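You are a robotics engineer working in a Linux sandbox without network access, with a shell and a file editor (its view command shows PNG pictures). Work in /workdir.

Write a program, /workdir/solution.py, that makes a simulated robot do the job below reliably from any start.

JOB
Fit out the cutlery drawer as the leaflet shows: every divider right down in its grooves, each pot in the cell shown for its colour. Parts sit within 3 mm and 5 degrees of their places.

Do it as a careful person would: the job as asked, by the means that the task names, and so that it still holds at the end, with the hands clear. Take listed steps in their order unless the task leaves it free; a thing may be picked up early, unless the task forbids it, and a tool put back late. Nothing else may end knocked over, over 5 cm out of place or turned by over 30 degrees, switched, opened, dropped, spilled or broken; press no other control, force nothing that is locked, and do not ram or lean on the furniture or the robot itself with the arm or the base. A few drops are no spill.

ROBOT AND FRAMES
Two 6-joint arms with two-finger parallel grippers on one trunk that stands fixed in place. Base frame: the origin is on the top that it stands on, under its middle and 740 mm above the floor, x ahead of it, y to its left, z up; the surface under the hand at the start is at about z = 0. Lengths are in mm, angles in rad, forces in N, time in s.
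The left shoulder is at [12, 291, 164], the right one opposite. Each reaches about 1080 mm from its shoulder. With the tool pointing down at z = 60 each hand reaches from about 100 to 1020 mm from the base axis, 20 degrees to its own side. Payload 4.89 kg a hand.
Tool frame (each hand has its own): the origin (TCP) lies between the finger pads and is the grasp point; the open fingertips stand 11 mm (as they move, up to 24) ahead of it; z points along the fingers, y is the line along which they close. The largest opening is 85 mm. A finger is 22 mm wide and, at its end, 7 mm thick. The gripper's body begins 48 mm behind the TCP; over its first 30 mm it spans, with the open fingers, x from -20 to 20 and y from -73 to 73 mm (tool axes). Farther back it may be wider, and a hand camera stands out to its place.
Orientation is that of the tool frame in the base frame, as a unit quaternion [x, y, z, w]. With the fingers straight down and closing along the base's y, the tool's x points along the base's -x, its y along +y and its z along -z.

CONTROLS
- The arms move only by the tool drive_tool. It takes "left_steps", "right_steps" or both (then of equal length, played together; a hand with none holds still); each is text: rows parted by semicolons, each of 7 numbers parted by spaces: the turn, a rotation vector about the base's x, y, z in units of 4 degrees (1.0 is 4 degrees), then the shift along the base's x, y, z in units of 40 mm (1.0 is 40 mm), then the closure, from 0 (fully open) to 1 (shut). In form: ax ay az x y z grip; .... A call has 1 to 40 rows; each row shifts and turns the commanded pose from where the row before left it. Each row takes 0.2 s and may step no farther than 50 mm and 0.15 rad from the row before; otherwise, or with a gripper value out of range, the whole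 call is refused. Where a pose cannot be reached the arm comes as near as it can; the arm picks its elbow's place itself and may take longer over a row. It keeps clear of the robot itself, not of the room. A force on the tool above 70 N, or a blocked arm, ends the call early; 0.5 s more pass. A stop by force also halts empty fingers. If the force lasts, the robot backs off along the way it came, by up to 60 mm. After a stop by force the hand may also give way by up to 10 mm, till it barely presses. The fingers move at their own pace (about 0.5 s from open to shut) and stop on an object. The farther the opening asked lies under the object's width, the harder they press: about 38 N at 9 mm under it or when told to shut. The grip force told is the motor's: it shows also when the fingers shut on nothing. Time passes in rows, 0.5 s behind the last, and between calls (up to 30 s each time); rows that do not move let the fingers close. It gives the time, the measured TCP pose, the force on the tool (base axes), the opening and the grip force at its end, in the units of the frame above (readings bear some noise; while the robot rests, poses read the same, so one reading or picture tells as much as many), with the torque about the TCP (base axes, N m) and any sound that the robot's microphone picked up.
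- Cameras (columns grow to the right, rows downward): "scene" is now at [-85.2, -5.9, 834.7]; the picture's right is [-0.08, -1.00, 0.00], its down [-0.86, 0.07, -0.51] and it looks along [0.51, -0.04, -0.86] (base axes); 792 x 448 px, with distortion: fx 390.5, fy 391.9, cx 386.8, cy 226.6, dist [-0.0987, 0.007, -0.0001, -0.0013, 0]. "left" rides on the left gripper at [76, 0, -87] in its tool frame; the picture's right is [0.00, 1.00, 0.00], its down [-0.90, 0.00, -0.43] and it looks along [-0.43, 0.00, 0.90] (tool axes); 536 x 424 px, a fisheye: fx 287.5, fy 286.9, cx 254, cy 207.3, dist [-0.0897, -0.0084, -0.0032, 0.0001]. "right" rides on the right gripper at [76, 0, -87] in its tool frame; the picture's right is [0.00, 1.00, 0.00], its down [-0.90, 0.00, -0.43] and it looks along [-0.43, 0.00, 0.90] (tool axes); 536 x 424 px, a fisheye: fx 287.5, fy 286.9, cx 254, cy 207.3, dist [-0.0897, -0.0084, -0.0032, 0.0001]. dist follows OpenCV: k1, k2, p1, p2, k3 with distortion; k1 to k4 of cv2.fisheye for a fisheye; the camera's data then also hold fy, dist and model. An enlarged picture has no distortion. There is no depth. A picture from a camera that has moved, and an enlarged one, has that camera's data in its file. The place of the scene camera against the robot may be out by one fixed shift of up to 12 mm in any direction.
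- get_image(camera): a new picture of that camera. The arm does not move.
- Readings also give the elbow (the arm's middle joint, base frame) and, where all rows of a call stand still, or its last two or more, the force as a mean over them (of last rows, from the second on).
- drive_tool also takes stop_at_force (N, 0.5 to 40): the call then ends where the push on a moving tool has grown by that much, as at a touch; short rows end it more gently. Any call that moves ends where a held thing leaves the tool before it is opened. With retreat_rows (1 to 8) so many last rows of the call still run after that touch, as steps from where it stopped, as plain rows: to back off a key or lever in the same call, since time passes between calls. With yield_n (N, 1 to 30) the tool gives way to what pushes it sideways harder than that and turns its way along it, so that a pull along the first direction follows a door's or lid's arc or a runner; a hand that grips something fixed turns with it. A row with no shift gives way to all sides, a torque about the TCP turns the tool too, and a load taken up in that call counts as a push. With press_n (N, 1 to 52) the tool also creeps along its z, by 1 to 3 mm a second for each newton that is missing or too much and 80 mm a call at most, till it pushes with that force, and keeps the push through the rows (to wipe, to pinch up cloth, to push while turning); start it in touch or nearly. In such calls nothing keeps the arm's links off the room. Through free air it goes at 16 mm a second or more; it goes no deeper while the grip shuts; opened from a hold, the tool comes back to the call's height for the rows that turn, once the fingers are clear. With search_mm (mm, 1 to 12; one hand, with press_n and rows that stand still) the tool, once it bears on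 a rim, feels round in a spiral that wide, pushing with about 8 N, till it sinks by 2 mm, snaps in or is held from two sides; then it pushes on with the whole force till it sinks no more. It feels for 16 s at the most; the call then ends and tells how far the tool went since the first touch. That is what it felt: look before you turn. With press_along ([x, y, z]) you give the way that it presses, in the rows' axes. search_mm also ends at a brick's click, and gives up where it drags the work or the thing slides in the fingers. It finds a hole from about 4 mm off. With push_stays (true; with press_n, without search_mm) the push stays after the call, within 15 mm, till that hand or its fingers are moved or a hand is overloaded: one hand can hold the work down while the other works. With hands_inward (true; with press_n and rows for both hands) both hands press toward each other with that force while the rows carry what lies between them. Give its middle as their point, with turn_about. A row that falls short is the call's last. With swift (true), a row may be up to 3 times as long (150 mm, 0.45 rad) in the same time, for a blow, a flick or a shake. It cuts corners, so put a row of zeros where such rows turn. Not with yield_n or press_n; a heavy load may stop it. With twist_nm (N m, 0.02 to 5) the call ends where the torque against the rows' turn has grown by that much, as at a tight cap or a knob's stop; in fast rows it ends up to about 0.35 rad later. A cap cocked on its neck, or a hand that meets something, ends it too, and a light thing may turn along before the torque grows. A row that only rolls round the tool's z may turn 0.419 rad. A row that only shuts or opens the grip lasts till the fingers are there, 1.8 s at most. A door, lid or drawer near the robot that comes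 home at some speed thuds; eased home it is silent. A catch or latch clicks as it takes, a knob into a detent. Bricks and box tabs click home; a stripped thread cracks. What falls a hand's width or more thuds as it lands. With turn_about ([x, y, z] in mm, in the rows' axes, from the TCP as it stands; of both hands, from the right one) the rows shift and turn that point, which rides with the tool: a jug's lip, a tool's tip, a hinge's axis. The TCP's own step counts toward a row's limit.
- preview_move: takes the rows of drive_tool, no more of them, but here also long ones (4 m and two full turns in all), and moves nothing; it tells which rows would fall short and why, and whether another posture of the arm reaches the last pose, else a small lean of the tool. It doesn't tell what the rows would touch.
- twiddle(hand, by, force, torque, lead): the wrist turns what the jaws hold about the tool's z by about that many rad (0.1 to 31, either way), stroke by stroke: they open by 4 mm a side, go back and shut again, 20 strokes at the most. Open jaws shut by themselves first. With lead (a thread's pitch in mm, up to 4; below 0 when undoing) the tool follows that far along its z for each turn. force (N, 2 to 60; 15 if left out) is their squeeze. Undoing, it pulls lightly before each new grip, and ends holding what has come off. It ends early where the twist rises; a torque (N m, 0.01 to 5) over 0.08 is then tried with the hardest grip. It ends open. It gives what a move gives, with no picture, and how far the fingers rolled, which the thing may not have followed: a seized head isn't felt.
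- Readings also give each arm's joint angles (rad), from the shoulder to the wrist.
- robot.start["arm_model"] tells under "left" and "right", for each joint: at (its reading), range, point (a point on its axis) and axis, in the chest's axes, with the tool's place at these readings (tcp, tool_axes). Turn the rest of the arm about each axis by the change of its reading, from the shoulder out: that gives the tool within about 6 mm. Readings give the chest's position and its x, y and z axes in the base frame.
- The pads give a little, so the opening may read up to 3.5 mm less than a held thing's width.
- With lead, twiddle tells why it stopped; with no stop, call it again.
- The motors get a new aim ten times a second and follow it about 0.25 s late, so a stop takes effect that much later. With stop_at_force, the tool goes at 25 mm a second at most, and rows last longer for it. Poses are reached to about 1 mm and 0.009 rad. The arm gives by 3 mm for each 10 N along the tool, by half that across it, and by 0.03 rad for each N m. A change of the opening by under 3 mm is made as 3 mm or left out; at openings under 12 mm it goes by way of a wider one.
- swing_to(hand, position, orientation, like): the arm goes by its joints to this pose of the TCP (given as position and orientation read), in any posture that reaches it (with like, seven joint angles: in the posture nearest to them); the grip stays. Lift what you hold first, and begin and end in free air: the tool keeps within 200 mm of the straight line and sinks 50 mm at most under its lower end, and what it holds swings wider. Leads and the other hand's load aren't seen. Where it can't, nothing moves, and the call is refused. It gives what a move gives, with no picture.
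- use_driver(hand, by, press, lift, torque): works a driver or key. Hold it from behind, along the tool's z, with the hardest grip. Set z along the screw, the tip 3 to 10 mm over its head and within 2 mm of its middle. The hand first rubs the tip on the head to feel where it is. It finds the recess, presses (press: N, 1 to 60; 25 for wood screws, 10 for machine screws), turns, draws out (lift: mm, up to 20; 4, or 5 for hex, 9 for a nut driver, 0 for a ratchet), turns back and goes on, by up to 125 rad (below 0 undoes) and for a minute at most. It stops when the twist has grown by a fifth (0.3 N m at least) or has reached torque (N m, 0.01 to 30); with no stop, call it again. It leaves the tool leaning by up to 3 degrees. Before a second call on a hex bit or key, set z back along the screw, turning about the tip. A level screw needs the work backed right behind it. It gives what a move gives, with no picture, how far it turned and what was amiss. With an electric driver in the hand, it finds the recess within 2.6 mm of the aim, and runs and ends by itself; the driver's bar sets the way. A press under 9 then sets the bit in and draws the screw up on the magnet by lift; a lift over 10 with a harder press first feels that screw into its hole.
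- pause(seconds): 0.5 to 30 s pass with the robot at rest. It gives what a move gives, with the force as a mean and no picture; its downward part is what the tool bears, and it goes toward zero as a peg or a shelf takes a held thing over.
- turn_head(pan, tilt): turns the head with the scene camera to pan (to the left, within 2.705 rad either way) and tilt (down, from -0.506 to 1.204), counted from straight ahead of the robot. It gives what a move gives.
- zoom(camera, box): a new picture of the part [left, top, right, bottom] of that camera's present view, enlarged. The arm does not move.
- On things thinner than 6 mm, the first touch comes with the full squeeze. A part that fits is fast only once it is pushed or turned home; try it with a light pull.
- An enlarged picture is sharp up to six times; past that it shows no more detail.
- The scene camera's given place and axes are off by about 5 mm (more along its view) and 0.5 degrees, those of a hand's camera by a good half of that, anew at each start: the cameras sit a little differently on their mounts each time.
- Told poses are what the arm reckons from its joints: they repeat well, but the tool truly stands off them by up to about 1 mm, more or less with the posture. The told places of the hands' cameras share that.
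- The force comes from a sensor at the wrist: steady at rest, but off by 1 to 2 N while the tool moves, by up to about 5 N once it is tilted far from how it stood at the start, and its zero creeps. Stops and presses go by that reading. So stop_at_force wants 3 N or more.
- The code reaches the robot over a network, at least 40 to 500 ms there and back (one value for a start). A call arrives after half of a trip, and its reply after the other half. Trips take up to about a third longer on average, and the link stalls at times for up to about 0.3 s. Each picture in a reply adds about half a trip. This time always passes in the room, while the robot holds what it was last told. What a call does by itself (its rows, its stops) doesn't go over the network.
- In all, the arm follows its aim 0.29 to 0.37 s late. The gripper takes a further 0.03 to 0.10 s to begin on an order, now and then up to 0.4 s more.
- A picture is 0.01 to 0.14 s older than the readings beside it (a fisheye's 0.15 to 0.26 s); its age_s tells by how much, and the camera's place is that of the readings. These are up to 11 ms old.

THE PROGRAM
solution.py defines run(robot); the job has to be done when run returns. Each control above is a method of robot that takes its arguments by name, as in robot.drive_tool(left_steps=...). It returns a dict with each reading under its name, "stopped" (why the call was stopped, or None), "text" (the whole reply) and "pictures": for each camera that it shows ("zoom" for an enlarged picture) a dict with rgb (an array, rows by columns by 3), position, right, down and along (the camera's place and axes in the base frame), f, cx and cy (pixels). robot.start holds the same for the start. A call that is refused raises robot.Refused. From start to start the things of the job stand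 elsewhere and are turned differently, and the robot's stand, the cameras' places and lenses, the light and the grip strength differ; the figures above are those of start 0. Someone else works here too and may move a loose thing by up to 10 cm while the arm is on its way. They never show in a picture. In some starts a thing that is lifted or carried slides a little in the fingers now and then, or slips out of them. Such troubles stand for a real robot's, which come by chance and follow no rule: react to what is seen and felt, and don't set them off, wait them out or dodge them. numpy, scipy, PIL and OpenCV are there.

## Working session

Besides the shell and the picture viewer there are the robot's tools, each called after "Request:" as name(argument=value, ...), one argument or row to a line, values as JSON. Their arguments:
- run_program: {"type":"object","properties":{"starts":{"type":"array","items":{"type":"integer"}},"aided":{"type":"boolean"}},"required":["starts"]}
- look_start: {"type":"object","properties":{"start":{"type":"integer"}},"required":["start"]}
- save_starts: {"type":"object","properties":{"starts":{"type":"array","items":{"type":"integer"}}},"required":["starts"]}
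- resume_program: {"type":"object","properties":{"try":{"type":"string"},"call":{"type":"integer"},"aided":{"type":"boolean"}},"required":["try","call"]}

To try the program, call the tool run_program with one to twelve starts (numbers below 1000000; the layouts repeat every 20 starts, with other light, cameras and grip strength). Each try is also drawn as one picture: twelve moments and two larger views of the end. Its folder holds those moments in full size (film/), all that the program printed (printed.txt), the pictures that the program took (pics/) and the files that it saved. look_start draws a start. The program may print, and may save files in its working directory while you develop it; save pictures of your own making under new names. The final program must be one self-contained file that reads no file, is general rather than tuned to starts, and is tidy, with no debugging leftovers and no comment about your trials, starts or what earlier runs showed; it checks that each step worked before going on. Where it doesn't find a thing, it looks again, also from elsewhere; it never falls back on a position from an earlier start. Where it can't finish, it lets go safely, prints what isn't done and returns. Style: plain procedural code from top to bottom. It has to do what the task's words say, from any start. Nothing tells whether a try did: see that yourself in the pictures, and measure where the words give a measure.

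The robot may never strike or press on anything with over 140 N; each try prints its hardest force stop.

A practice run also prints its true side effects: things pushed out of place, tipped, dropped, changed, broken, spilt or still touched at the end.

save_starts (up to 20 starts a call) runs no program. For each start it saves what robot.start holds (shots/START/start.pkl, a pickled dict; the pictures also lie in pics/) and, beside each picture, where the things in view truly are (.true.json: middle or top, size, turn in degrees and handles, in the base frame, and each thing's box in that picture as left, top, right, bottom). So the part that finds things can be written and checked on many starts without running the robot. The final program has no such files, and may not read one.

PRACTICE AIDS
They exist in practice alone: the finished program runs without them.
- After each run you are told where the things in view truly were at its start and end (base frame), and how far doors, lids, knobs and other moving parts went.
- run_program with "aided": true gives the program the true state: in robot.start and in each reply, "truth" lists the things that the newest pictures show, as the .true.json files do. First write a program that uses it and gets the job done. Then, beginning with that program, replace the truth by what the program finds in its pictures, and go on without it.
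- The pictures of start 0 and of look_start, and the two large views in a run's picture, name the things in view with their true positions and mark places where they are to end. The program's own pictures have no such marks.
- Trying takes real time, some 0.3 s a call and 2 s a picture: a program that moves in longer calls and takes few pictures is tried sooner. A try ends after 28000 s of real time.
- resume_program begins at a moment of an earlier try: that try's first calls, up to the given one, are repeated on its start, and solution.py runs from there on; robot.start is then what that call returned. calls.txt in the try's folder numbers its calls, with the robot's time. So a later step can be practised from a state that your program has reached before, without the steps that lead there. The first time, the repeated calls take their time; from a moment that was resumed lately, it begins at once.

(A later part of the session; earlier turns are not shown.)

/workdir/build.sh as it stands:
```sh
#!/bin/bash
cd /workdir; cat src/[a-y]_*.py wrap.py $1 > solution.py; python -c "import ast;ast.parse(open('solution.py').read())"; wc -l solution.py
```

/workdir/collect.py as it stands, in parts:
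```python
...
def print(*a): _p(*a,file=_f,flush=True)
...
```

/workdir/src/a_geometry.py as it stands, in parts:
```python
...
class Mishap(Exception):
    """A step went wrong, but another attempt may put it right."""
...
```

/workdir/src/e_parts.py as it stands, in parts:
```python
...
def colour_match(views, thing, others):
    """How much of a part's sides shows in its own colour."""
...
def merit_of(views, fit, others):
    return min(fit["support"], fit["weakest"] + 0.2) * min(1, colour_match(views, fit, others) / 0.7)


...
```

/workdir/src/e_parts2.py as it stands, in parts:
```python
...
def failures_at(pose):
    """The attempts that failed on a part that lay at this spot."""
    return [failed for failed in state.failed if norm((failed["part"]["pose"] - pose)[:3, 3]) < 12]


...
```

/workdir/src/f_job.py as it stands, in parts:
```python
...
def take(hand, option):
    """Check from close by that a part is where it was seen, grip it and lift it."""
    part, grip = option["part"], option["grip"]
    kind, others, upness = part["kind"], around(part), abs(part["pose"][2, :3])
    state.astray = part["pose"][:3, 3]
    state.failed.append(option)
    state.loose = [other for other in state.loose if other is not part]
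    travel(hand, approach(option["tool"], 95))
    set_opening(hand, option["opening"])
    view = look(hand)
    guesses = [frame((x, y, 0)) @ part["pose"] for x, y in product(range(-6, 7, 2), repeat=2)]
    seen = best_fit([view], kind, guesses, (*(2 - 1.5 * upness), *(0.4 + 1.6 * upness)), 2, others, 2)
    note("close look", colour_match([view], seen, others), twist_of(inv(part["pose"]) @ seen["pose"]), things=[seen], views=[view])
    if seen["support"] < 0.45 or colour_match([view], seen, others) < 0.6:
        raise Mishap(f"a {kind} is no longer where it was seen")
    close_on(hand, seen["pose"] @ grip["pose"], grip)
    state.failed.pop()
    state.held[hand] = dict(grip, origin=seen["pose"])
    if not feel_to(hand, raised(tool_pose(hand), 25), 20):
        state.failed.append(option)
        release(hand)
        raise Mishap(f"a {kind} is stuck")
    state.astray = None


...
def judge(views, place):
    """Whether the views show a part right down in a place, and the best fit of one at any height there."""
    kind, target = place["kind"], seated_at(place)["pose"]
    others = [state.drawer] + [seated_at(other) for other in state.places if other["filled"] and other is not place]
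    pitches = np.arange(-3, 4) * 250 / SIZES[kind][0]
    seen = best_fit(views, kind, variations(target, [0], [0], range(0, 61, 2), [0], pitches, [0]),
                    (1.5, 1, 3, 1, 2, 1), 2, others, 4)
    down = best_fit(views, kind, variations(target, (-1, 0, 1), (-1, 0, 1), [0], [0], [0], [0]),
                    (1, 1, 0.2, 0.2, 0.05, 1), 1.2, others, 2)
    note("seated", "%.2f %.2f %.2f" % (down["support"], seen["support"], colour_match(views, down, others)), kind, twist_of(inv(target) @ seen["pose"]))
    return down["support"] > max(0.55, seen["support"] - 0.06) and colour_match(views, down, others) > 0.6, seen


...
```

```bash
cd /workdir; python - <<'E'
s=open('src/f_job.py').read()
s=s.replace('''    if seen["support"] < 0.45 or colour_match([view], seen, others) < 0.6:
        raise Mishap(f"a {kind} is no longer where it was seen")
''','''    if seen["support"] < 0.45 or colour_match([view], seen, others) < 0.3:
        if len(failures_at(part["pose"])) == 1:
            raise Mishap(f"a {kind} is no longer where it was seen")
        seen = part  # found here anew, from three sides
''')
s=s.replace('colour_match(views, down, others) > 0.6, seen','colour_match(views, down, others) > 0.5, seen')
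open('src/f_job.py','w').write(s)
s=open('src/e_parts.py').read()
s=s.replace('''    return min(fit["support"], fit["weakest"] + 0.2) * min(1,''','''    support = min(fit["support"], fit["weakest"] + (0.35 if "pot" in fit["kind"] else 0.2))
    return support * min(1,''')
open('src/e_parts.py','w').write(s)
E
cat summ.py; ./build.sh x_drop2.py
```

```text
import sys,re,glob,numpy as np
for d in sorted(sum([glob.glob('runs/'+a+'*') for a in sys.argv[1:]],[])):
    L=open(d+'/log.txt').read().split('\n'); low=[]; out=[]; sup={'close':[], 'held':[]}; slid=[]
    for i,l in enumerate(L):
        m=re.match(r'\[(\d+)\] (\w+)',l)
        if l.startswith('   !'): out.append(re.sub(r'; the commanded pose.*one','',l)[:170])
        if 'Error' in l or 'Unfinished' in l: out.append(l[:170])
        if not m: continue
        n,tag=m.groups(); rest=l.split(':',1)[1]
        try: arr=[np.array(a.replace(',',' ').split(),float) for a in re.findall(r'\[([-\d\s.,e]+)\]',rest)]
        except ValueError: continue
        if tag=='lowered' and not (abs(float(rest.split()[0]))<2 or 17<float(rest.split()[0])<26 and 'pot' in last): low.append(n+':'+rest.split()[0])
        if tag=='held': last='pot' if L[i+1].split()[0] in('green','white') else ''
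        if tag in sup: sup[tag].append(float(re.search(r'support ([\d.]+)',L[i+1]).group(1)))
        if tag=='held' and (abs(arr[1][:3]).max()>4 or abs(arr[1][3:]).max()>3): slid.append('%s:%s%s'%(n,L[i+1].split()[0],arr[1].round().astype(int).tolist()))
        if tag=='seated' and float(rest.split()[0])<max(0.55,float(rest.split()[1])-0.06): out.append(l[:130])
        if tag in('mishap','lost','pressed','handed','fallen') or 'moved' in l: out.append(l[:150])
        if tag=='grip' and float(rest.split()[0])>1.5: out.append(l[:150])
    print(d[5:],'low',' '.join(low),'| min',*['%s %.2f'%(k,min(v)) for k,v in sup.items() if v], *(['slid']+slid)*bool(slid))
    for o in out[:14]: print('   ',o)
1612 solution.py
```

Request:
run_program(
  starts=[104,11,12,13,14,15,16,17],
  aided=true,
)

```text
start 104: the program ran to its end; ended at 1607 s after 681 calls; force stops 0; side effects: none; picture: runs/036_start104/film.png
truly, at the start (base frame, mm): lengthwise divider middle [370.0, 305.0, 37.0], turned -90.0 degrees; lengthwise divider middle [370.0, 350.0, 37.0], turned -90.0 degrees; lengthwise divider middle [370.0, 395.0, 37.0], turned -90.0 degrees; cross divider middle [370.0, 440.0, 37.0], turned 0.0 degrees; short divider middle [260.0, -165.0, 37.0], turned -90.0 degrees; short divider middle [305.0, -165.0, 37.0], turned -90.0 degrees; short divider middle [350.0, -165.0, 37.0], turned -90.0 degrees; green pot middle [410.0, -165.0, 39.0], turned -90.0 degrees; white pot middle [501.0, -178.0, 39.0], turned -112.0 degrees; green pot middle [522.0, -285.0, 39.0], turned -38.0 degrees; white pot middle [395.0, -332.0, 36.0], turned 54.0 degrees; cutlery drawer leaflet middle [670.0, 202.0, 133.0], turned -88.0 degrees; orange t-shirt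 middle [672.0, -334.0, 44.0], its own corners (two of the hem, then the upper outer ends) [[680.0, -427.0, 3.0], [654.0, -323.0, 2.0], [801.0, -414.0, 12.0], [613.0, -402.0, 1.0]], the middle of its top edge [704.0, -223.0, 5.0], 12% lying open; drawer box middle [366.0, 85.0, 52.0], turned -90.0 degrees; drawer parts board middle [370.0, 85.0, 13.0], turned -90.0 degrees
truly, at the end (base frame, mm): lengthwise divider middle [375.0, 8.0, 45.0], turned -90.0 degrees; lengthwise divider middle [375.0, 85.0, 45.0], turned -90.0 degrees; lengthwise divider middle [375.0, 162.0, 45.0], turned -90.0 degrees; cross divider middle [433.0, 85.0, 45.0], turned 90.0 degrees; short divider middle [335.0, 46.0, 45.0], turned -90.0 degrees; short divider middle [335.0, -31.0, 45.0], turned -90.0 degrees; short divider middle [335.0, 201.0, 45.0], turned -90.0 degrees; green pot middle [466.0, 201.0, 47.0], turned -89.0 degrees; white pot middle [465.0, -31.0, 47.0], turned -90.0 degrees; green pot middle [467.0, 45.0, 47.0], turned -90.0 degrees; white pot middle [466.0, 125.0, 47.0], turned 90.0 degrees
Trying again: DROPPED lengthwise divider at [375.  35. 146.].
Trying again: DROPPED short divider at [332. 149. 146.].
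Trying again: the fingers did not close on a short divider.
Trying again: DROPPED short divider at [333.  84. 145.].
Trying again: the fingers did not close on a white pot.
Trying again: DROPPED white pot at [ 498. -151.  138.].
The drawer is fitted out.
end t=1607 calls 681 cpu 498 placed 11

start 11: the program ran to its end; ended at 881 s after 286 calls; force stops 0; side effects: none; picture: runs/036_start11/film.png
truly, at the start (base frame, mm): lengthwise divider middle [370.0, 305.0, 37.0], turned -90.0 degrees; lengthwise divider middle [370.0, 350.0, 37.0], turned -90.0 degrees; lengthwise divider middle [370.0, 395.0, 37.0], turned -90.0 degrees; cross divider middle [370.0, 440.0, 37.0], turned 0.0 degrees; short divider middle [260.0, -165.0, 37.0], turned -90.0 degrees; short divider middle [305.0, -165.0, 37.0], turned -90.0 degrees; short divider middle [350.0, -165.0, 37.0], turned -90.0 degrees; green pot middle [410.0, -165.0, 39.0], turned -90.0 degrees; white pot middle [496.0, -205.0, 39.0], turned -144.0 degrees; green pot middle [517.0, -305.0, 39.0], turned -21.0 degrees; white pot middle [410.0, -345.0, 34.0], turned 109.0 degrees; cutlery drawer leaflet middle [675.0, 134.0, 133.0], turned -86.0 degrees; orange t-shirt middle [672.0, -334.0, 44.0], its own corners (two of the hem, then the upper outer ends) [[680.0, -427.0, 3.0], [654.0, -323.0, 2.0], [801.0, -414.0, 12.0], [613.0, -402.0, 1.0]], the middle of its top edge [704.0, -223.0, 5.0], 12% lying open; drawer box middle [366.0, 85.0, 52.0], turned -90.0 degrees; drawer parts board middle [370.0, 85.0, 13.0], turned -90.0 degrees
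truly, at the end (base frame, mm): lengthwise divider middle [375.0, 8.0, 45.0], turned -90.0 degrees; lengthwise divider middle [375.0, 85.0, 45.0], turned -90.0 degrees; lengthwise divider middle [369.0, 257.0, 37.0], turned -90.0 degrees; cross divider middle [370.0, 440.0, 37.0], turned 0.0 degrees; short divider middle [260.0, -165.0, 37.0], turned -90.0 degrees; short divider middle [305.0, -165.0, 37.0], turned -90.0 degrees; short divider middle [350.0, -165.0, 37.0], turned -90.0 degrees; green pot middle [410.0, -165.0, 39.0], turned -90.0 degrees; white pot middle [496.0, -205.0, 39.0], turned -144.0 degrees; green pot middle [517.0, -305.0, 39.0], turned -21.0 degrees; white pot middle [410.0, -345.0, 34.0], turned 109.0 degrees
Trying again: DROPPED lengthwise divider at [374. 214. 146.].
Trying again: a lengthwise divider left the fingers no room.
Trying again: a lengthwise divider left the fingers no room.
Trying again: a lengthwise divider left the fingers no room.
Trying again: a lengthwise divider left the fingers no room.
Trying again: a lengthwise divider left the fingers no room.
Trying again: a lengthwise divider left the fingers no room.
Trying again: a lengthwise divider left the fingers no room.
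Not done: too many attempts failed in a row. Still to fit: lengthwise divider, cross divider, short divider, short divider, short divider, green pot, white pot, green pot, white pot.
end t=881 calls 286 cpu 425 placed 2

start 12: the program ran to its end; ended at 3799 s after 1279 calls; force stops 0; side effects: none; picture: runs/036_start12/film.png
truly, at the start (base frame, mm): lengthwise divider middle [370.0, 255.0, 37.0], turned -90.0 degrees; lengthwise divider middle [370.0, 300.0, 37.0], turned -90.0 degrees; lengthwise divider middle [370.0, 345.0, 37.0], turned -90.0 degrees; cross divider middle [370.0, 390.0, 37.0], turned 0.0 degrees; short divider middle [260.0, -215.0, 37.0], turned -90.0 degrees; short divider middle [305.0, -215.0, 37.0], turned -90.0 degrees; short divider middle [350.0, -215.0, 37.0], turned -90.0 degrees; green pot middle [410.0, -215.0, 39.0], turned -90.0 degrees; white pot middle [493.0, -274.0, 39.0], turned 145.0 degrees; green pot middle [493.0, -410.0, 27.0], turned 129.0 degrees; white pot middle [410.0, -315.0, 39.0], turned -90.0 degrees; cutlery drawer leaflet middle [650.0, 122.0, 133.0], turned -90.0 degrees; orange t-shirt middle [672.0, -383.0, 44.0], its own corners (two of the hem, then the upper outer ends) [[680.0, -477.0, 3.0], [654.0, -373.0, 2.0], [801.0, -464.0, 12.0], [613.0, -452.0, 1.0]], the middle of its top edge [704.0, -273.0, 5.0], 12% lying open; drawer box middle [366.0, 35.0, 52.0], turned -90.0 degrees; drawer parts board middle [370.0, 35.0, 13.0], turned -90.0 degrees
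truly, at the end (base frame, mm): lengthwise divider middle [375.0, -43.0, 45.0], turned -90.0 degrees; lengthwise divider middle [375.0, 112.0, 45.0], turned -90.0 degrees; lengthwise divider middle [376.0, 35.0, 45.0], turned -90.0 degrees; cross divider middle [433.0, 35.0, 45.0], turned -90.0 degrees; short divider middle [260.0, -215.0, 37.0], turned -90.0 degrees; short divider middle [336.0, -4.0, 45.0], turned -90.0 degrees; short divider middle [335.0, 73.0, 45.0], turned 90.0 degrees; green pot middle [466.0, 73.0, 47.0], turned -89.0 degrees; white pot middle [466.0, 150.0, 47.0], turned 88.0 degrees; green pot middle [493.0, -410.0, 27.0], turned 129.0 degrees; white pot middle [467.0, -4.0, 47.0], turned -90.0 degrees; orange t-shirt middle [672.0, -383.0, 44.0], its own corners (two of the hem, then the upper outer ends) [[680.0, -477.0, 3.0], [654.0, -373.0, 2.0], [801.0, -464.0, 12.0], [613.0, -452.0, 1.0]], the middle of its top edge [704.0, -273.0, 5.0], 12% lying open
Trying again: DROPPED lengthwise divider at [373. 195. 146.].
Trying again: DROPPED short divider at [339.  -5. 146.].
Trying again: a short divider left the fingers no room.
Trying again: a short divider left the fingers no room.
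Trying again: DROPPED short divider at [ 317. -132.  146.].
Trying again: a white pot is no longer where it was seen.
Trying again: a white pot is no longer where it was seen.
Trying again: the fingers met something beside a white pot.
Trying again: the fingers did not close on a white pot.
Trying again: the fingers did not close on a white pot.
Trying again: the fingers did not close on a white pot.
Trying again: the fingers did not close on a white pot.
Trying again: a white pot is no longer where it was seen.
Not done: too many attempts failed in a row. Still to fit: white pot.
end t=3799 calls 1279 cpu 1557 placed 9

start 13: the program ran to its end; ended at 2930 s after 873 calls; force stops 0; side effects: none; picture: runs/036_start13/film.png
truly, at the start (base frame, mm): lengthwise divider middle [370.0, 305.0, 37.0], turned -90.0 degrees; lengthwise divider middle [370.0, 350.0, 37.0], turned -90.0 degrees; lengthwise divider middle [370.0, 395.0, 37.0], turned -90.0 degrees; cross divider middle [370.0, 440.0, 37.0], turned 0.0 degrees; short divider middle [260.0, -165.0, 37.0], turned -90.0 degrees; short divider middle [305.0, -165.0, 37.0], turned -90.0 degrees; short divider middle [350.0, -165.0, 37.0], turned -90.0 degrees; green pot middle [410.0, -165.0, 39.0], turned -90.0 degrees; white pot middle [495.0, -165.0, 39.0], turned -90.0 degrees; green pot middle [514.0, -361.0, 27.0], turned -23.0 degrees; white pot middle [391.0, -343.0, 27.0], turned -177.0 degrees; cutlery drawer leaflet middle [664.0, 57.0, 133.0], turned -95.0 degrees; drawer box middle [366.0, 85.0, 52.0], turned -90.0 degrees; orange t-shirt middle [672.0, -334.0, 44.0], its own corners (two of the hem, then the upper outer ends) [[680.0, -427.0, 3.0], [654.0, -323.0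, 2.0], [801.0, -414.0, 12.0], [613.0, -402.0, 1.0]], the middle of its top edge [704.0, -223.0, 5.0], 12% lying open; drawer parts board middle [370.0, 85.0, 13.0], turned -90.0 degrees
truly, at the end (base frame, mm): lengthwise divider middle [374.0, 7.0, 45.0], turned -90.0 degrees; lengthwise divider middle [375.0, 85.0, 45.0], turned -90.0 degrees; lengthwise divider middle [319.0, 412.0, 33.0], turned -80.0 degrees; cross divider middle [370.0, 442.0, 37.0], turned 0.0 degrees; short divider middle [260.0, -165.0, 37.0], turned -90.0 degrees; short divider middle [305.0, -165.0, 37.0], turned -90.0 degrees; short divider middle [350.0, -165.0, 37.0], turned -90.0 degrees; green pot middle [410.0, -165.0, 39.0], turned -90.0 degrees; white pot middle [495.0, -165.0, 39.0], turned -90.0 degrees; green pot middle [514.0, -361.0, 27.0], turned -23.0 degrees; white pot middle [391.0, -343.0, 27.0], turned -177.0 degrees
Trying again: a lengthwise divider slipped out of the fingers.
Trying again: DROPPED lengthwise divider at [371. 369. 146.].
Trying again: a lengthwise divider left the fingers no room.
Trying again: a lengthwise divider left the fingers no room.
Trying again: a lengthwise divider left the fingers no room.
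Trying again: a lengthwise divider left the fingers no room.
Trying again: a lengthwise divider left the fingers no room.
Trying again: a lengthwise divider left the fingers no room.
Trying again: no lengthwise divider was found.
Not done: too many attempts failed in a row. Still to fit: lengthwise divider, cross divider, short divider, short divider, short divider, green pot, white pot, green pot, white pot.
end t=2904 calls 873 cpu 1668 placed 2

start 14: the program ran to its end; ended at 963 s after 487 calls; force stops 0; side effects: none; picture: runs/036_start14/film.png
truly, at the start (base frame, mm): lengthwise divider middle [320.0, 205.0, 37.0], turned -90.0 degrees; lengthwise divider middle [320.0, 250.0, 37.0], turned -90.0 degrees; lengthwise divider middle [320.0, 295.0, 37.0], turned -90.0 degrees; cross divider middle [320.0, 340.0, 37.0], turned 0.0 degrees; short divider middle [210.0, -265.0, 37.0], turned -90.0 degrees; short divider middle [255.0, -265.0, 37.0], turned -90.0 degrees; short divider middle [300.0, -265.0, 37.0], turned -90.0 degrees; green pot middle [366.0, -290.0, 39.0], turned -170.0 degrees; white pot middle [445.0, -265.0, 39.0], turned -90.0 degrees; green pot middle [445.0, -365.0, 39.0], turned -90.0 degrees; white pot middle [412.0, -446.0, 27.0], turned -176.0 degrees; cutlery drawer leaflet middle [640.0, 58.0, 133.0], turned -94.0 degrees; orange t-shirt middle [622.0, -434.0, 44.0], its own corners (two of the hem, then the upper outer ends) [[630.0, -527.0, 3.0], [604.0, -423.0, 2.0], [751.0, -514.0, 12.0], [563.0, -502.0, 1.0]], the middle of its top edge [654.0, -323.0, 5.0], 12% lying open; drawer box middle [316.0, -15.0, 52.0], turned -90.0 degrees; drawer parts board middle [320.0, -15.0, 13.0], turned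 -90.0 degrees
truly, at the end (base frame, mm): lengthwise divider middle [326.0, -93.0, 45.0], turned -90.0 degrees; lengthwise divider middle [325.0, -15.0, 45.0], turned -90.0 degrees; lengthwise divider middle [325.0, 62.0, 45.0], turned -90.0 degrees; cross divider middle [383.0, -15.0, 45.0], turned 90.0 degrees; short divider middle [285.0, -131.0, 45.0], turned -91.0 degrees; short divider middle [285.0, 101.0, 45.0], turned -90.0 degrees; short divider middle [285.0, -54.0, 45.0], turned -90.0 degrees; green pot middle [417.0, 102.0, 47.0], turned -90.0 degrees; white pot middle [416.0, 23.0, 47.0], turned -91.0 degrees; green pot middle [417.0, -55.0, 47.0], turned -90.0 degrees; white pot middle [417.0, -130.0, 47.0], turned -90.0 degrees; orange t-shirt middle [622.0, -434.0, 44.0], its own corners (two of the hem, then the upper outer ends) [[630.0, -527.0, 3.0], [604.0, -423.0, 2.0], [751.0, -514.0, 12.0], [563.0, -502.0, 1.0]], the middle of its top edge [654.0, -323.0, 5.0], 12% lying open
Trying again: DROPPED white pot at [419.  -3. 138.].
Trying again: DROPPED white pot at [ 415. -176.  138.].
The drawer is fitted out.
end t=963 calls 487 cpu 165 placed 11

start 15: the program ran to its end; ended at 1405 s after 590 calls; force stops 0; side effects: none; picture: runs/036_start15/film.png
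truly, at the start (base frame, mm): lengthwise divider middle [320.0, 155.0, 37.0], turned -90.0 degrees; lengthwise divider middle [320.0, 200.0, 37.0], turned -90.0 degrees; lengthwise divider middle [320.0, 245.0, 37.0], turned -90.0 degrees; cross divider middle [320.0, 290.0, 37.0], turned 0.0 degrees; short divider middle [210.0, -315.0, 37.0], turned -90.0 degrees; short divider middle [255.0, -315.0, 37.0], turned -90.0 degrees; short divider middle [300.0, -315.0, 37.0], turned -90.0 degrees; green pot middle [360.0, -315.0, 39.0], turned -90.0 degrees; white pot middle [445.0, -315.0, 39.0], turned -90.0 degrees; green pot middle [445.0, -415.0, 39.0], turned -90.0 degrees; white pot middle [360.0, -485.0, 35.0], turned -115.0 degrees; orange t-shirt middle [622.0, -483.0, 44.0], its own corners (two of the hem, then the upper outer ends) [[630.0, -577.0, 3.0], [604.0, -473.0, 2.0], [751.0, -564.0, 12.0], [563.0, -552.0, 1.0]], the middle of its top edge [654.0, -373.0, 5.0], 12% lying open; drawer box middle [316.0, -65.0, 52.0], turned -90.0 degrees; drawer parts board middle [320.0, -65.0, 13.0], turned -90.0 degrees; cutlery drawer leaflet middle [609.0, -131.0, 133.0], turned -94.0 degrees
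truly, at the end (base frame, mm): lengthwise divider middle [325.0, -143.0, 45.0], turned -90.0 degrees; lengthwise divider middle [325.0, -65.0, 45.0], turned -90.0 degrees; lengthwise divider middle [325.0, 12.0, 45.0], turned -90.0 degrees; cross divider middle [383.0, -65.0, 45.0], turned -90.0 degrees; short divider middle [285.0, -181.0, 45.0], turned -90.0 degrees; short divider middle [285.0, -104.0, 45.0], turned -90.0 degrees; short divider middle [285.0, 51.0, 45.0], turned -90.0 degrees; green pot middle [415.0, 51.0, 47.0], turned -90.0 degrees; white pot middle [416.0, -182.0, 47.0], turned -90.0 degrees; green pot middle [415.0, -104.0, 47.0], turned -90.0 degrees; white pot middle [417.0, -25.0, 47.0], turned -90.0 degrees; orange t-shirt middle [622.0, -483.0, 44.0], its own corners (two of the hem, then the upper outer ends) [[630.0, -577.0, 3.0], [604.0, -473.0, 2.0], [751.0, -564.0, 12.0], [563.0, -552.0, 1.0]], the middle of its top edge [654.0, -373.0, 5.0], 12% lying open
Trying again: DROPPED lengthwise divider at [322.  47. 146.].
Trying again: DROPPED lengthwise divider at [322. 167. 145.].
Trying again: DROPPED cross divider at [372. -11. 146.].
Trying again: DROPPED short divider at [ 293. -159.  146.].
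Trying again: DROPPED short divider at [ 223. -294.  147.].
Trying again: the fingers did not close on a green pot.
The drawer is fitted out.
end t=1405 calls 590 cpu 289 placed 11

start 16: the program ran to its end; ended at 1484 s after 646 calls; force stops 0; side effects: none; picture: runs/036_start16/film.png
truly, at the start (base frame, mm): lengthwise divider middle [370.0, 155.0, 37.0], turned -90.0 degrees; lengthwise divider middle [370.0, 200.0, 37.0], turned -90.0 degrees; lengthwise divider middle [370.0, 245.0, 37.0], turned -90.0 degrees; cross divider middle [370.0, 290.0, 37.0], turned 0.0 degrees; short divider middle [260.0, -315.0, 37.0], turned -90.0 degrees; short divider middle [305.0, -315.0, 37.0], turned -90.0 degrees; short divider middle [350.0, -315.0, 37.0], turned -90.0 degrees; green pot middle [410.0, -315.0, 39.0], turned -90.0 degrees; white pot middle [492.0, -346.0, 39.0], turned 159.0 degrees; green pot middle [533.0, -498.0, 33.0], turned -97.0 degrees; white pot middle [409.0, -463.0, 39.0], turned 116.0 degrees; cutlery drawer leaflet middle [697.0, -89.0, 133.0], turned -90.0 degrees; drawer box middle [366.0, -65.0, 52.0], turned -90.0 degrees; drawer parts board middle [370.0, -65.0, 13.0], turned -90.0 degrees
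truly, at the end (base frame, mm): lengthwise divider middle [375.0, -142.0, 45.0], turned -90.0 degrees; lengthwise divider middle [374.0, -65.0, 45.0], turned -90.0 degrees; lengthwise divider middle [375.0, 12.0, 45.0], turned -90.0 degrees; cross divider middle [433.0, -65.0, 45.0], turned -90.0 degrees; short divider middle [334.0, -181.0, 45.0], turned -90.0 degrees; short divider middle [334.0, -104.0, 45.0], turned -90.0 degrees; short divider middle [335.0, 51.0, 45.0], turned -90.0 degrees; green pot middle [466.0, 51.0, 47.0], turned -91.0 degrees; white pot middle [466.0, -182.0, 47.0], turned 90.0 degrees; green pot middle [466.0, -103.0, 47.0], turned -90.0 degrees; white pot middle [467.0, -27.0, 47.0], turned 90.0 degrees; orange t-shirt middle [672.0, -483.0, 44.0], its own corners (two of the hem, then the upper outer ends) [[680.0, -577.0, 3.0], [654.0, -473.0, 2.0], [801.0, -564.0, 12.0], [613.0, -552.0, 1.0]], the middle of its top edge [704.0, -373.0, 5.0], 12% lying open
Trying again: DROPPED short divider at [ 341. -106.  146.].
Trying again: the fingers did not close on a white pot.
Trying again: DROPPED white pot at [ 458. -130.  138.].
Trying again: the fingers did not close on a white pot.
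Trying again: a white pot left the fingers no room.
Trying again: the fingers did not close on a white pot.
Trying again: DROPPED white pot at [ 465. -187.  118.].
The drawer is fitted out.
end t=1484 calls 646 cpu 427 placed 11

start 17: the program ran to its end; ended at 1548 s after 674 calls; force stops 0; side effects: none; picture: runs/036_start17/film.png
truly, at the start (base frame, mm): lengthwise divider middle [370.0, 255.0, 37.0], turned -90.0 degrees; lengthwise divider middle [370.0, 300.0, 37.0], turned -90.0 degrees; lengthwise divider middle [370.0, 345.0, 37.0], turned -90.0 degrees; cross divider middle [370.0, 390.0, 37.0], turned 0.0 degrees; short divider middle [260.0, -215.0, 37.0], turned -90.0 degrees; short divider middle [305.0, -215.0, 37.0], turned -90.0 degrees; short divider middle [350.0, -215.0, 37.0], turned -90.0 degrees; green pot middle [410.0, -215.0, 39.0], turned -90.0 degrees; white pot middle [529.0, -216.0, 39.0], turned 147.0 degrees; green pot middle [517.0, -339.0, 39.0], turned -161.0 degrees; white pot middle [409.0, -391.0, 34.0], turned -69.0 degrees; orange t-shirt middle [672.0, -383.0, 44.0], its own corners (two of the hem, then the upper outer ends) [[680.0, -477.0, 3.0], [654.0, -373.0, 2.0], [801.0, -464.0, 12.0], [613.0, -452.0, 1.0]], the middle of its top edge [704.0, -273.0, 5.0], 12% lying open; cutlery drawer leaflet middle [698.0, 101.0, 133.0], turned -91.0 degrees; drawer box middle [366.0, 35.0, 52.0], turned -90.0 degrees; drawer parts board middle [370.0, 35.0, 13.0], turned -90.0 degrees
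truly, at the end (base frame, mm): lengthwise divider middle [375.0, -43.0, 45.0], turned -90.0 degrees; lengthwise divider middle [375.0, 112.0, 45.0], turned -90.0 degrees; lengthwise divider middle [376.0, 34.0, 45.0], turned -90.0 degrees; cross divider middle [433.0, 34.0, 45.0], turned 90.0 degrees; short divider middle [335.0, -82.0, 45.0], turned -90.0 degrees; short divider middle [336.0, 151.0, 45.0], turned -90.0 degrees; short divider middle [336.0, -5.0, 45.0], turned 90.0 degrees; green pot middle [466.0, 149.0, 47.0], turned -90.0 degrees; white pot middle [467.0, -82.0, 47.0], turned -91.0 degrees; green pot middle [466.0, -4.0, 47.0], turned -90.0 degrees; white pot middle [466.0, 74.0, 47.0], turned -91.0 degrees; orange t-shirt middle [672.0, -383.0, 44.0], its own corners (two of the hem, then the upper outer ends) [[680.0, -477.0, 3.0], [654.0, -373.0, 2.0], [801.0, -464.0, 12.0], [613.0, -452.0, 1.0]], the middle of its top edge [704.0, -273.0, 5.0], 12% lying open
Trying again: DROPPED lengthwise divider at [373. 168. 146.].
Trying again: a lengthwise divider left the fingers no room.
Trying again: a lengthwise divider left the fingers no room.
Trying again: a lengthwise divider left the fingers no room.
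Trying again: DROPPED cross divider at [417. 106. 146.].
Trying again: DROPPED short divider at [337. -31. 146.].
Trying again: DROPPED white pot at [ 495. -142.  138.].
Trying again: DROPPED white pot at [ 498. -155.  141.].
The drawer is fitted out.
end t=1548 calls 674 cpu 479 placed 11
```

```bash
cd /workdir; head -4 runs/036_start12/log.txt | cut -c1-200; grep -h "plan" runs/0[23]*/log.txt | cut -d: -f2 | sort | awk '{printf "%s | ", substr($0,1,5) substr($0,index($0,"["))} NR%2==0{print ""}' | head -40; ls runs/036_start12/pics | head -20
```

```text
[0] plan t=10 call 10 cpu 8: 0.5561618208885193 [-0.98  0.98 -0.98 -0.98] [0.02 0.96 0.97 0.02]
[1] calibrated t=35 call 19 cpu 11: right [375.24  34.62  19.98   0.04  -0.01   0.21] [ 2.36  2.4  -2.05 -0.02 -0.15 -0.05] [0.75, 0.74, 0.75]
[2] calibrated t=61 call 30 cpu 15: left [375.99  35.15  19.99   0.07  -0.04   0.18] [1.73 1.35 2.25 0.04 0.1  0.04] [0.8, 0.75, 0.78]
[3] survey t=90 call 43 cpu 35: [365.1  320.12  20.32] False
 0.55[-0.98  0.98 -0.98 -0.98] [0.02 0.96 0.97 0.02] |  0.59[ 0.98 -0.98  0.98 -0.98] [0.94 0.02 0.94 0.94] | 
 0.59[ 0.98 -0.98  0.98 -0.98] [0.94 0.02 0.94 0.94] |  0.61[ 0.98 -0.98  0.98 -0.98] [0.98 0.04 0.98 0.97] | 
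 0.61[ 0.98 -0.98  0.98 -0.98] [0.98 0.04 0.98 0.97] |  0.62[ 0.98 -0.98  0.98 -0.98] [0.98 0.02 0.97 0.98] | 
 0.64[ 0.98 -0.98  0.98 -0.98] [1.   0.09 1.   1.  ] |  0.64[ 0.98 -0.98  0.98 -0.98] [1.   0.09 1.   1.  ] | 
 0.64[ 0.98 -0.98  0.98 -0.98] [0.96 0.02 0.96 0.97] |  0.65[ 0.98 -0.98  0.98 -0.98] [1.   0.02 1.   1.  ] | 
 0.66[ 0.98 -0.98  0.98 -0.98] [0.96 0.02 0.96 0.97] |  0.67[ 0.98 -0.98  0.98 -0.98] [0.97 0.02 0.99 0.99] | 
 0.67[ 0.98 -0.98  0.98 -0.98] [1.   0.02 1.   1.  ] |  0.68[ 0.98 -0.98  0.98 -0.98] [1.   0.06 1.   1.  ] | 
 0.68[ 0.98 -0.98  0.98 -0.96] [1.   0.09 1.   1.  ] |  0.68[ 0.98 -0.98  0.98 -0.98] [1.   0.02 1.   1.  ] | 
 0.68[ 0.98 -0.98  0.98 -0.98] [1.   0.02 1.   1.  ] |  0.68[ 0.98 -0.98  0.98 -0.98] [1.   0.02 1.   1.  ] | 
 0.68[ 0.98 -0.98  0.98 -0.98] [1.   0.02 1.   1.  ] |  0.68[ 0.98 -0.98  0.98 -0.98] [1.   0.02 1.   1.  ] | 
 0.69[ 0.98 -0.98  0.98 -0.98] [1.   0.02 1.   1.  ] |  0.69[ 0.98 -0.98  0.98 -0.98] [1.   0.02 1.   1.  ] | 
 0.69[ 0.98 -0.98  0.98 -0.98] [1.   0.05 1.   1.  ] |  0.69[ 0.98 -0.98  0.98 -0.98] [1.   0.05 1.   1.  ] | 
 0.69[ 0.98 -0.98  0.98 -0.98] [1.   0.08 1.   1.  ] |  0.70[ 0.98 -0.98  0.98 -0.98] [1.   0.02 1.   1.  ] | 
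 0.70[ 0.98 -0.98  0.98 -0.98] [1.   0.02 1.   1.  ] |  0.70[ 0.98 -0.98  0.98 -0.98] [0.99 0.02 1.   1.  ] | 
 0.70[ 0.98 -0.98  0.98 -0.98] [0.99 0.02 1.   1.  ] |  0.70[ 0.98 -0.98  0.98 -0.98] [1.   0.05 1.   1.  ] | 
 0.70[ 0.98 -0.98  0.98 -0.98] [1.   0.03 1.   1.  ] |  0.70[ 0.98 -0.98  0.98 -0.98] [1.   0.02 1.   1.  ] | 
 0.71[ 0.98 -0.98  0.98 -0.98] [1.   0.02 1.   1.  ] |  0.71[ 0.98 -0.98  0.98 -0.98] [1.   0.02 1.   1.  ] | 
 0.71[ 0.98 -0.98  0.98 -0.98] [1.   0.02 1.   1.  ] |  0.71[ 0.98 -0.7   0.98 -0.67] [1.  0.1 1.  1. ] | 
 0.71[ 0.98 -0.98  0.98 -0.98] [1.   0.02 1.   1.  ] |  0.71[ 0.98 -0.89  0.98 -0.87] [1.   0.02 1.   1.  ] | 
 0.71[ 0.98 -0.88  0.98 -0.84] [1.   0.02 1.   1.  ] |  0.71[ 0.98 -0.89  0.98 -0.84] [1.   0.02 1.   1.  ] | 
 0.72[ 0.98 -0.98  0.98 -0.98] [1.   0.02 1.   1.  ] |  0.72[ 0.98 -0.98  0.98 -0.98] [1.   0.02 1.   1.  ] | 
 0.72[ 0.98 -0.8   0.98 -0.8 ] [1.   0.03 1.   1.  ] | 000_left.json
000_left.png
000_right.json
000_right.png
000_scene.json
000_scene.png
006_scene.json
006_scene.png
007_zoom.json
007_zoom.png
008_zoom.json
008_zoom.png
009_scene.json
009_scene.png
010_zoom.json
010_zoom.png
011_zoom.json
011_zoom.png
015_right.json
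015_right.png
```

```bash
cd /workdir; python - <<'E'
import cv2,numpy as np
ims=[cv2.imread('runs/036_start12/pics/%s.png'%n) for n in ('009_scene','010_zoom','011_zoom')]
print([i.shape for i in ims])
W=800; ims=[cv2.resize(i,(W,int(i.shape[0]*W/i.shape[1]))) for i in ims]; cv2.imwrite('v/a.png',np.vstack(ims))
E
```

```text
[(448, 792, 3), (447, 792, 3), (447, 792, 3)]
```

View /workdir/v/a.png

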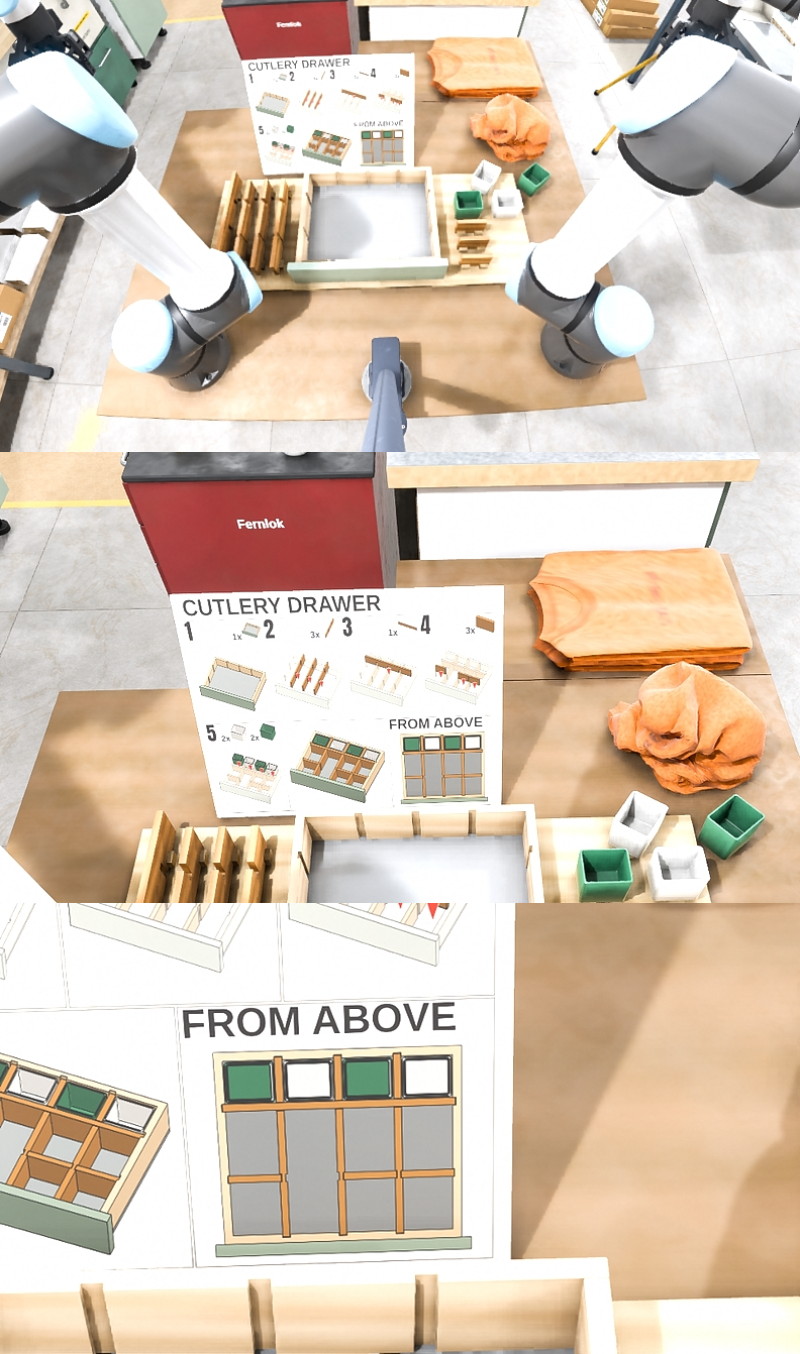

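```bash
cd /workdir && ls && wc -l src/* && cat src/d_find.py
```

```text
bak1
bak2
bak3
bak4
base.py
build.sh
cal.pkl
collect.py
dev.py
fallen.pkl
final.sh
fit0.py
fits.pkl
groups.pkl
ims19.pkl
ims9.pkl
lib0.py
o1.txt
o2.txt
outlines_old.py
pics
res.sh
runs
sheet.py
shots
show.py
solution.py
src
start0
summ.py
survey_aided.py
t1.py
t10.py
t11.py
t12.py
t13.py
t14.py
t15.py
t16.py
t17.py
t18.py
t19.py
t2.py
t20.py
t21.py
t22.py
t23.py
t3.py
t4.py
t5.py
t6.py
t7.py
t8.py
t9.py
v
wrap.py
x_all.py
x_drop1.py
x_drop2.py
x_res.py
x_t.py
  196 src/a_geometry.py
  135 src/b_motion.py
  299 src/c_vision.py
  137 src/d_find.py
   68 src/e_parts.py
  167 src/e_parts2.py
  528 src/f_job.py
 1530 total


# ---------------------------------------------------------------- the drawer, the cameras and the leaflet

def seated_at(place):
    return {"kind": place["kind"], "pose": state.drawer["pose"] @ place["pose"]}


def fixtures():
    """The drawer and the parts that sit in it."""
    return [state.drawer] + [seated_at(place) for place in state.places if place["filled"]]


def behind_leaflet(points):
    """How far points lie within the space that is left to the leaflet; negative outside it."""
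    x, y, z = np.moveaxis(apply(inv(state.drawer["pose"]), points), -1, 0)
    return np.minimum(x - 205 - 0.35 * z, 230 - abs(y - state.leaflet_y))


def level_pose(pose):
    return frame((*pose[:2, 3], FLOOR_TOP), (0, 0, turn_of(pose)[2]))


def scene_views():
    """Views of the scene camera: first as it stands, then with the head turned other ways."""
    yield look("scene")
    for pan, tilt in ((0, 0.9), (0.25, 1), (-0.25, 1)):
        state.reading = state.robot.turn_head(pan=pan, tilt=tilt)
        yield look("scene")


def find_drawer():
    """Find the drawer roughly with the scene camera."""
    for scene in scene_views():
        for _, pose in sweep([scene], "drawer", frame((380, 0, FLOOR_TOP), (0, 0, -90)), 240, 4)[:2]:
            view, shifts = zoom_on(apply(pose, MODELS["drawer"]["middles"])), range(-24, 25, 4)
            guesses = variations(pose, shifts, shifts, [0], [0], [0], (-2, 0, 2))
            fit = best_fit([view], "drawer", guesses, (10, 10, 10, 0.5, 0.5, 3), 4)
            if fit["support"] > 0.6:
                state.drawer = {"kind": "drawer", "pose": level_pose(fit["pose"])}
                return
    raise Unfinished("the drawer was not found")


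def align_view(view, doubt):
    """Correct one view's pose so that the drawer shows where it is known to be; give the support."""
    (drawer, *parts), eye = fixtures(), eye_of(view)
    shifts = np.linspace(-doubt, doubt, 2 * int(doubt / 3) + 1)
    guesses = variations(drawer["pose"], shifts, shifts, shifts[1::3], [0], [0], [0])
    seen = best_fit([view], "drawer", guesses, (6, 6, 6, 0.5, 0.5, 1.5), 3, parts)
    view["pose"] = view["pose"] @ inv(eye) @ drawer["pose"] @ inv(seen["pose"]) @ eye
    return seen["support"]


def floor_colour(view):
    """The colour of the empty drawer's grey floor, scaled to a mean of one."""
    points = apply(state.drawer["pose"], list(product(range(-60, 91, 10), range(-110, 111, 10), [0])))
    colour = np.percentile(sample(view, project(view, points[None]))[0], 25, axis=0)
    return colour / colour.mean()


def calibrate_hand(hand):
    """Find from views of the drawer where it stands, and how the hand's camera sits on its mount."""
    drawer, mount = state.drawer, state.mounts[hand]
    for shift in (0, 20, -20):
        views = [look_from(hand, drawer["pose"] @ frame((shift, 0, shift)) @ upright_tool(position, yaw))
                 for position, yaw in STATIONS]
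        views = [view for view in views if align_view(view, 27) > 0.6]
        if len(views) == len(STATIONS):
            free = [(drawer, drawer["pose"], (15, 15, 0.3, 0.05, 0.05, 1.5)), (mount, np.eye(4), (3, 3, 5, 0.4, 0.4, 0.4))]
            free += [(view, np.eye(4), (0.4, 0.4, 0.4, 0.05, 0.05, 0.05)) for view in views]
            refine(views, [drawer], free, (1.5, 3, 2, 1.2, 1.2))
            mount["white"] = np.mean([floor_colour(view) for view in views], axis=0)
            note("calibrated", hand, twist_of(drawer["pose"]), twist_of(mount["pose"]), [round(rated([view], drawer)["support"], 2) for view in views])
            if min(rated([view], drawer)["support"] for view in views) > 0.6:
                return
        park(hand)
        find_drawer()
        drawer = state.drawer
    raise Unfinished(f"the {hand} camera could not make out the drawer")


def calibrate_scene():
    view = zoom_on(apply(state.drawer["pose"], MODELS["drawer"]["middles"]))
    align_view(view, 27)
    view["mount"].update(white=floor_colour(view), pose=view["mount"]["pose"] @ view["pose"])


def find_plan(view):
    """Find the leaflet's plan of the drawer, on a sheet that leans back behind the drawer.

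    Gives how well it matches, and the place on that sheet of each point of the drawn drawer.
    """
    def sheet(pixels):
        left, up = 450 - pixels[..., 0], 330 - pixels[..., 1]
        return apply(state.drawer["pose"], np.stack([210 + 0.35 * up, left, 0.94 * up], -1))

    pixels = project(view, sheet(np.stack(np.meshgrid(np.arange(900.0), np.arange(420.0)), -1)))
    wooden = colour_likeness(sample(view, pixels) / view["mount"]["white"], "brown") * in_picture(view, pixels)
    y, x = np.meshgrid(np.arange(180, -181, -3), np.arange(135, -121, -3))
    lines = (abs(y) > 150) | (x > 120) | (abs(x - CROSS_X) < 5) | (abs(abs(y % LANE_WIDTH) - LANE_WIDTH / 2) > 33.7)
    drawing = cv2.GaussianBlur((lines & (abs(y) < 163) & (x < 133)).astype(np.float32), (0, 0), 1)
    grain = 0.2 * (np.indices((500, 1000)).sum(0) % 2).astype(np.float32)  # keeps blank areas from matching
    matches = []
    for turn, wide, high in product(range(-12, 13, 2), np.geomspace(0.75, 1.15, 12), (0.9, 1, 1.1)):
        warp = np.diag([wide, wide * high]) @ cv2.getRotationMatrix2D((450, 210), turn, 1)
        upright = cv2.warpAffine(wooden.astype(np.float32), warp, grain.shape[::-1]) + grain
        _, score, _, corner = cv2.minMaxLoc(cv2.matchTemplate(upright, drawing, cv2.TM_CCOEFF_NORMED))
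        matches.append((score, corner, warp))
    score, corner, warp = max(matches, key=lambda match: match[0])
    drawn = np.stack([corner[0] + (180 - y) / 3, corner[1] + (135 - x) / 3, np.ones(x.shape)], -1)
    return score, x, y, sheet(drawn @ cv2.invertAffineTransform(warp).T)


def read_leaflet():
    """The places in the drawer, each with the kind of its part and the leaflet's step that fills it."""
    around = apply(state.drawer["pose"], list(product((200, 330), (-420, 420), (0, 270))))
    for _ in scene_views():
        score, x, y, points = find_plan(zoom_on(around))
        view = zoom_on(points.reshape(-1, 3), 25)
        colours = sample(view, project(view, points)) / view["mount"]["white"]
        green, white, brown = (colour_likeness(colours, name) for name in ("green", "white", "brown"))
        pots, shorts = [], []
        for lane in LANES:
            middle = abs(y - lane) < 18
            pots.append((green - white)[middle & (abs(x - POT_X) < 12)].mean())
            shorts.append(np.where(middle & (abs(x - SHORT_X) < 20), brown, 0).sum(1).max() / middle[0].sum())
        note("plan", score, np.round(pots, 2), np.round(shorts, 2))
        if score > 0.5 and min(map(abs, pots)) > 0.3 and min(abs(share - 0.45) for share in shorts) > 0.15:
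            state.leaflet_y = apply(inv(state.drawer["pose"]), points)[..., 1].mean() + 110
            places = [(2, "lengthwise divider", (0, y, 25), 0) for y in (-LANE_WIDTH, 0, LANE_WIDTH)]
            places += [(3, "cross divider", (CROSS_X, 0, 25), 90)]
            places += [(4, "short divider", (SHORT_X, y, 25), 90) for y, share in zip(LANES, shorts) if share > 0.45]
            places += [(5, "green pot" if tint > 0 else "white pot", (POT_X, y, 27), 90) for y, tint in zip(LANES, pots)]
            return [{"step": step, "kind": kind, "pose": frame(middle, (0, 0, yaw)), "filled": False}
                    for step, kind, middle, yaw in places]
    raise Unfinished("the leaflet's plan could not be read")
```

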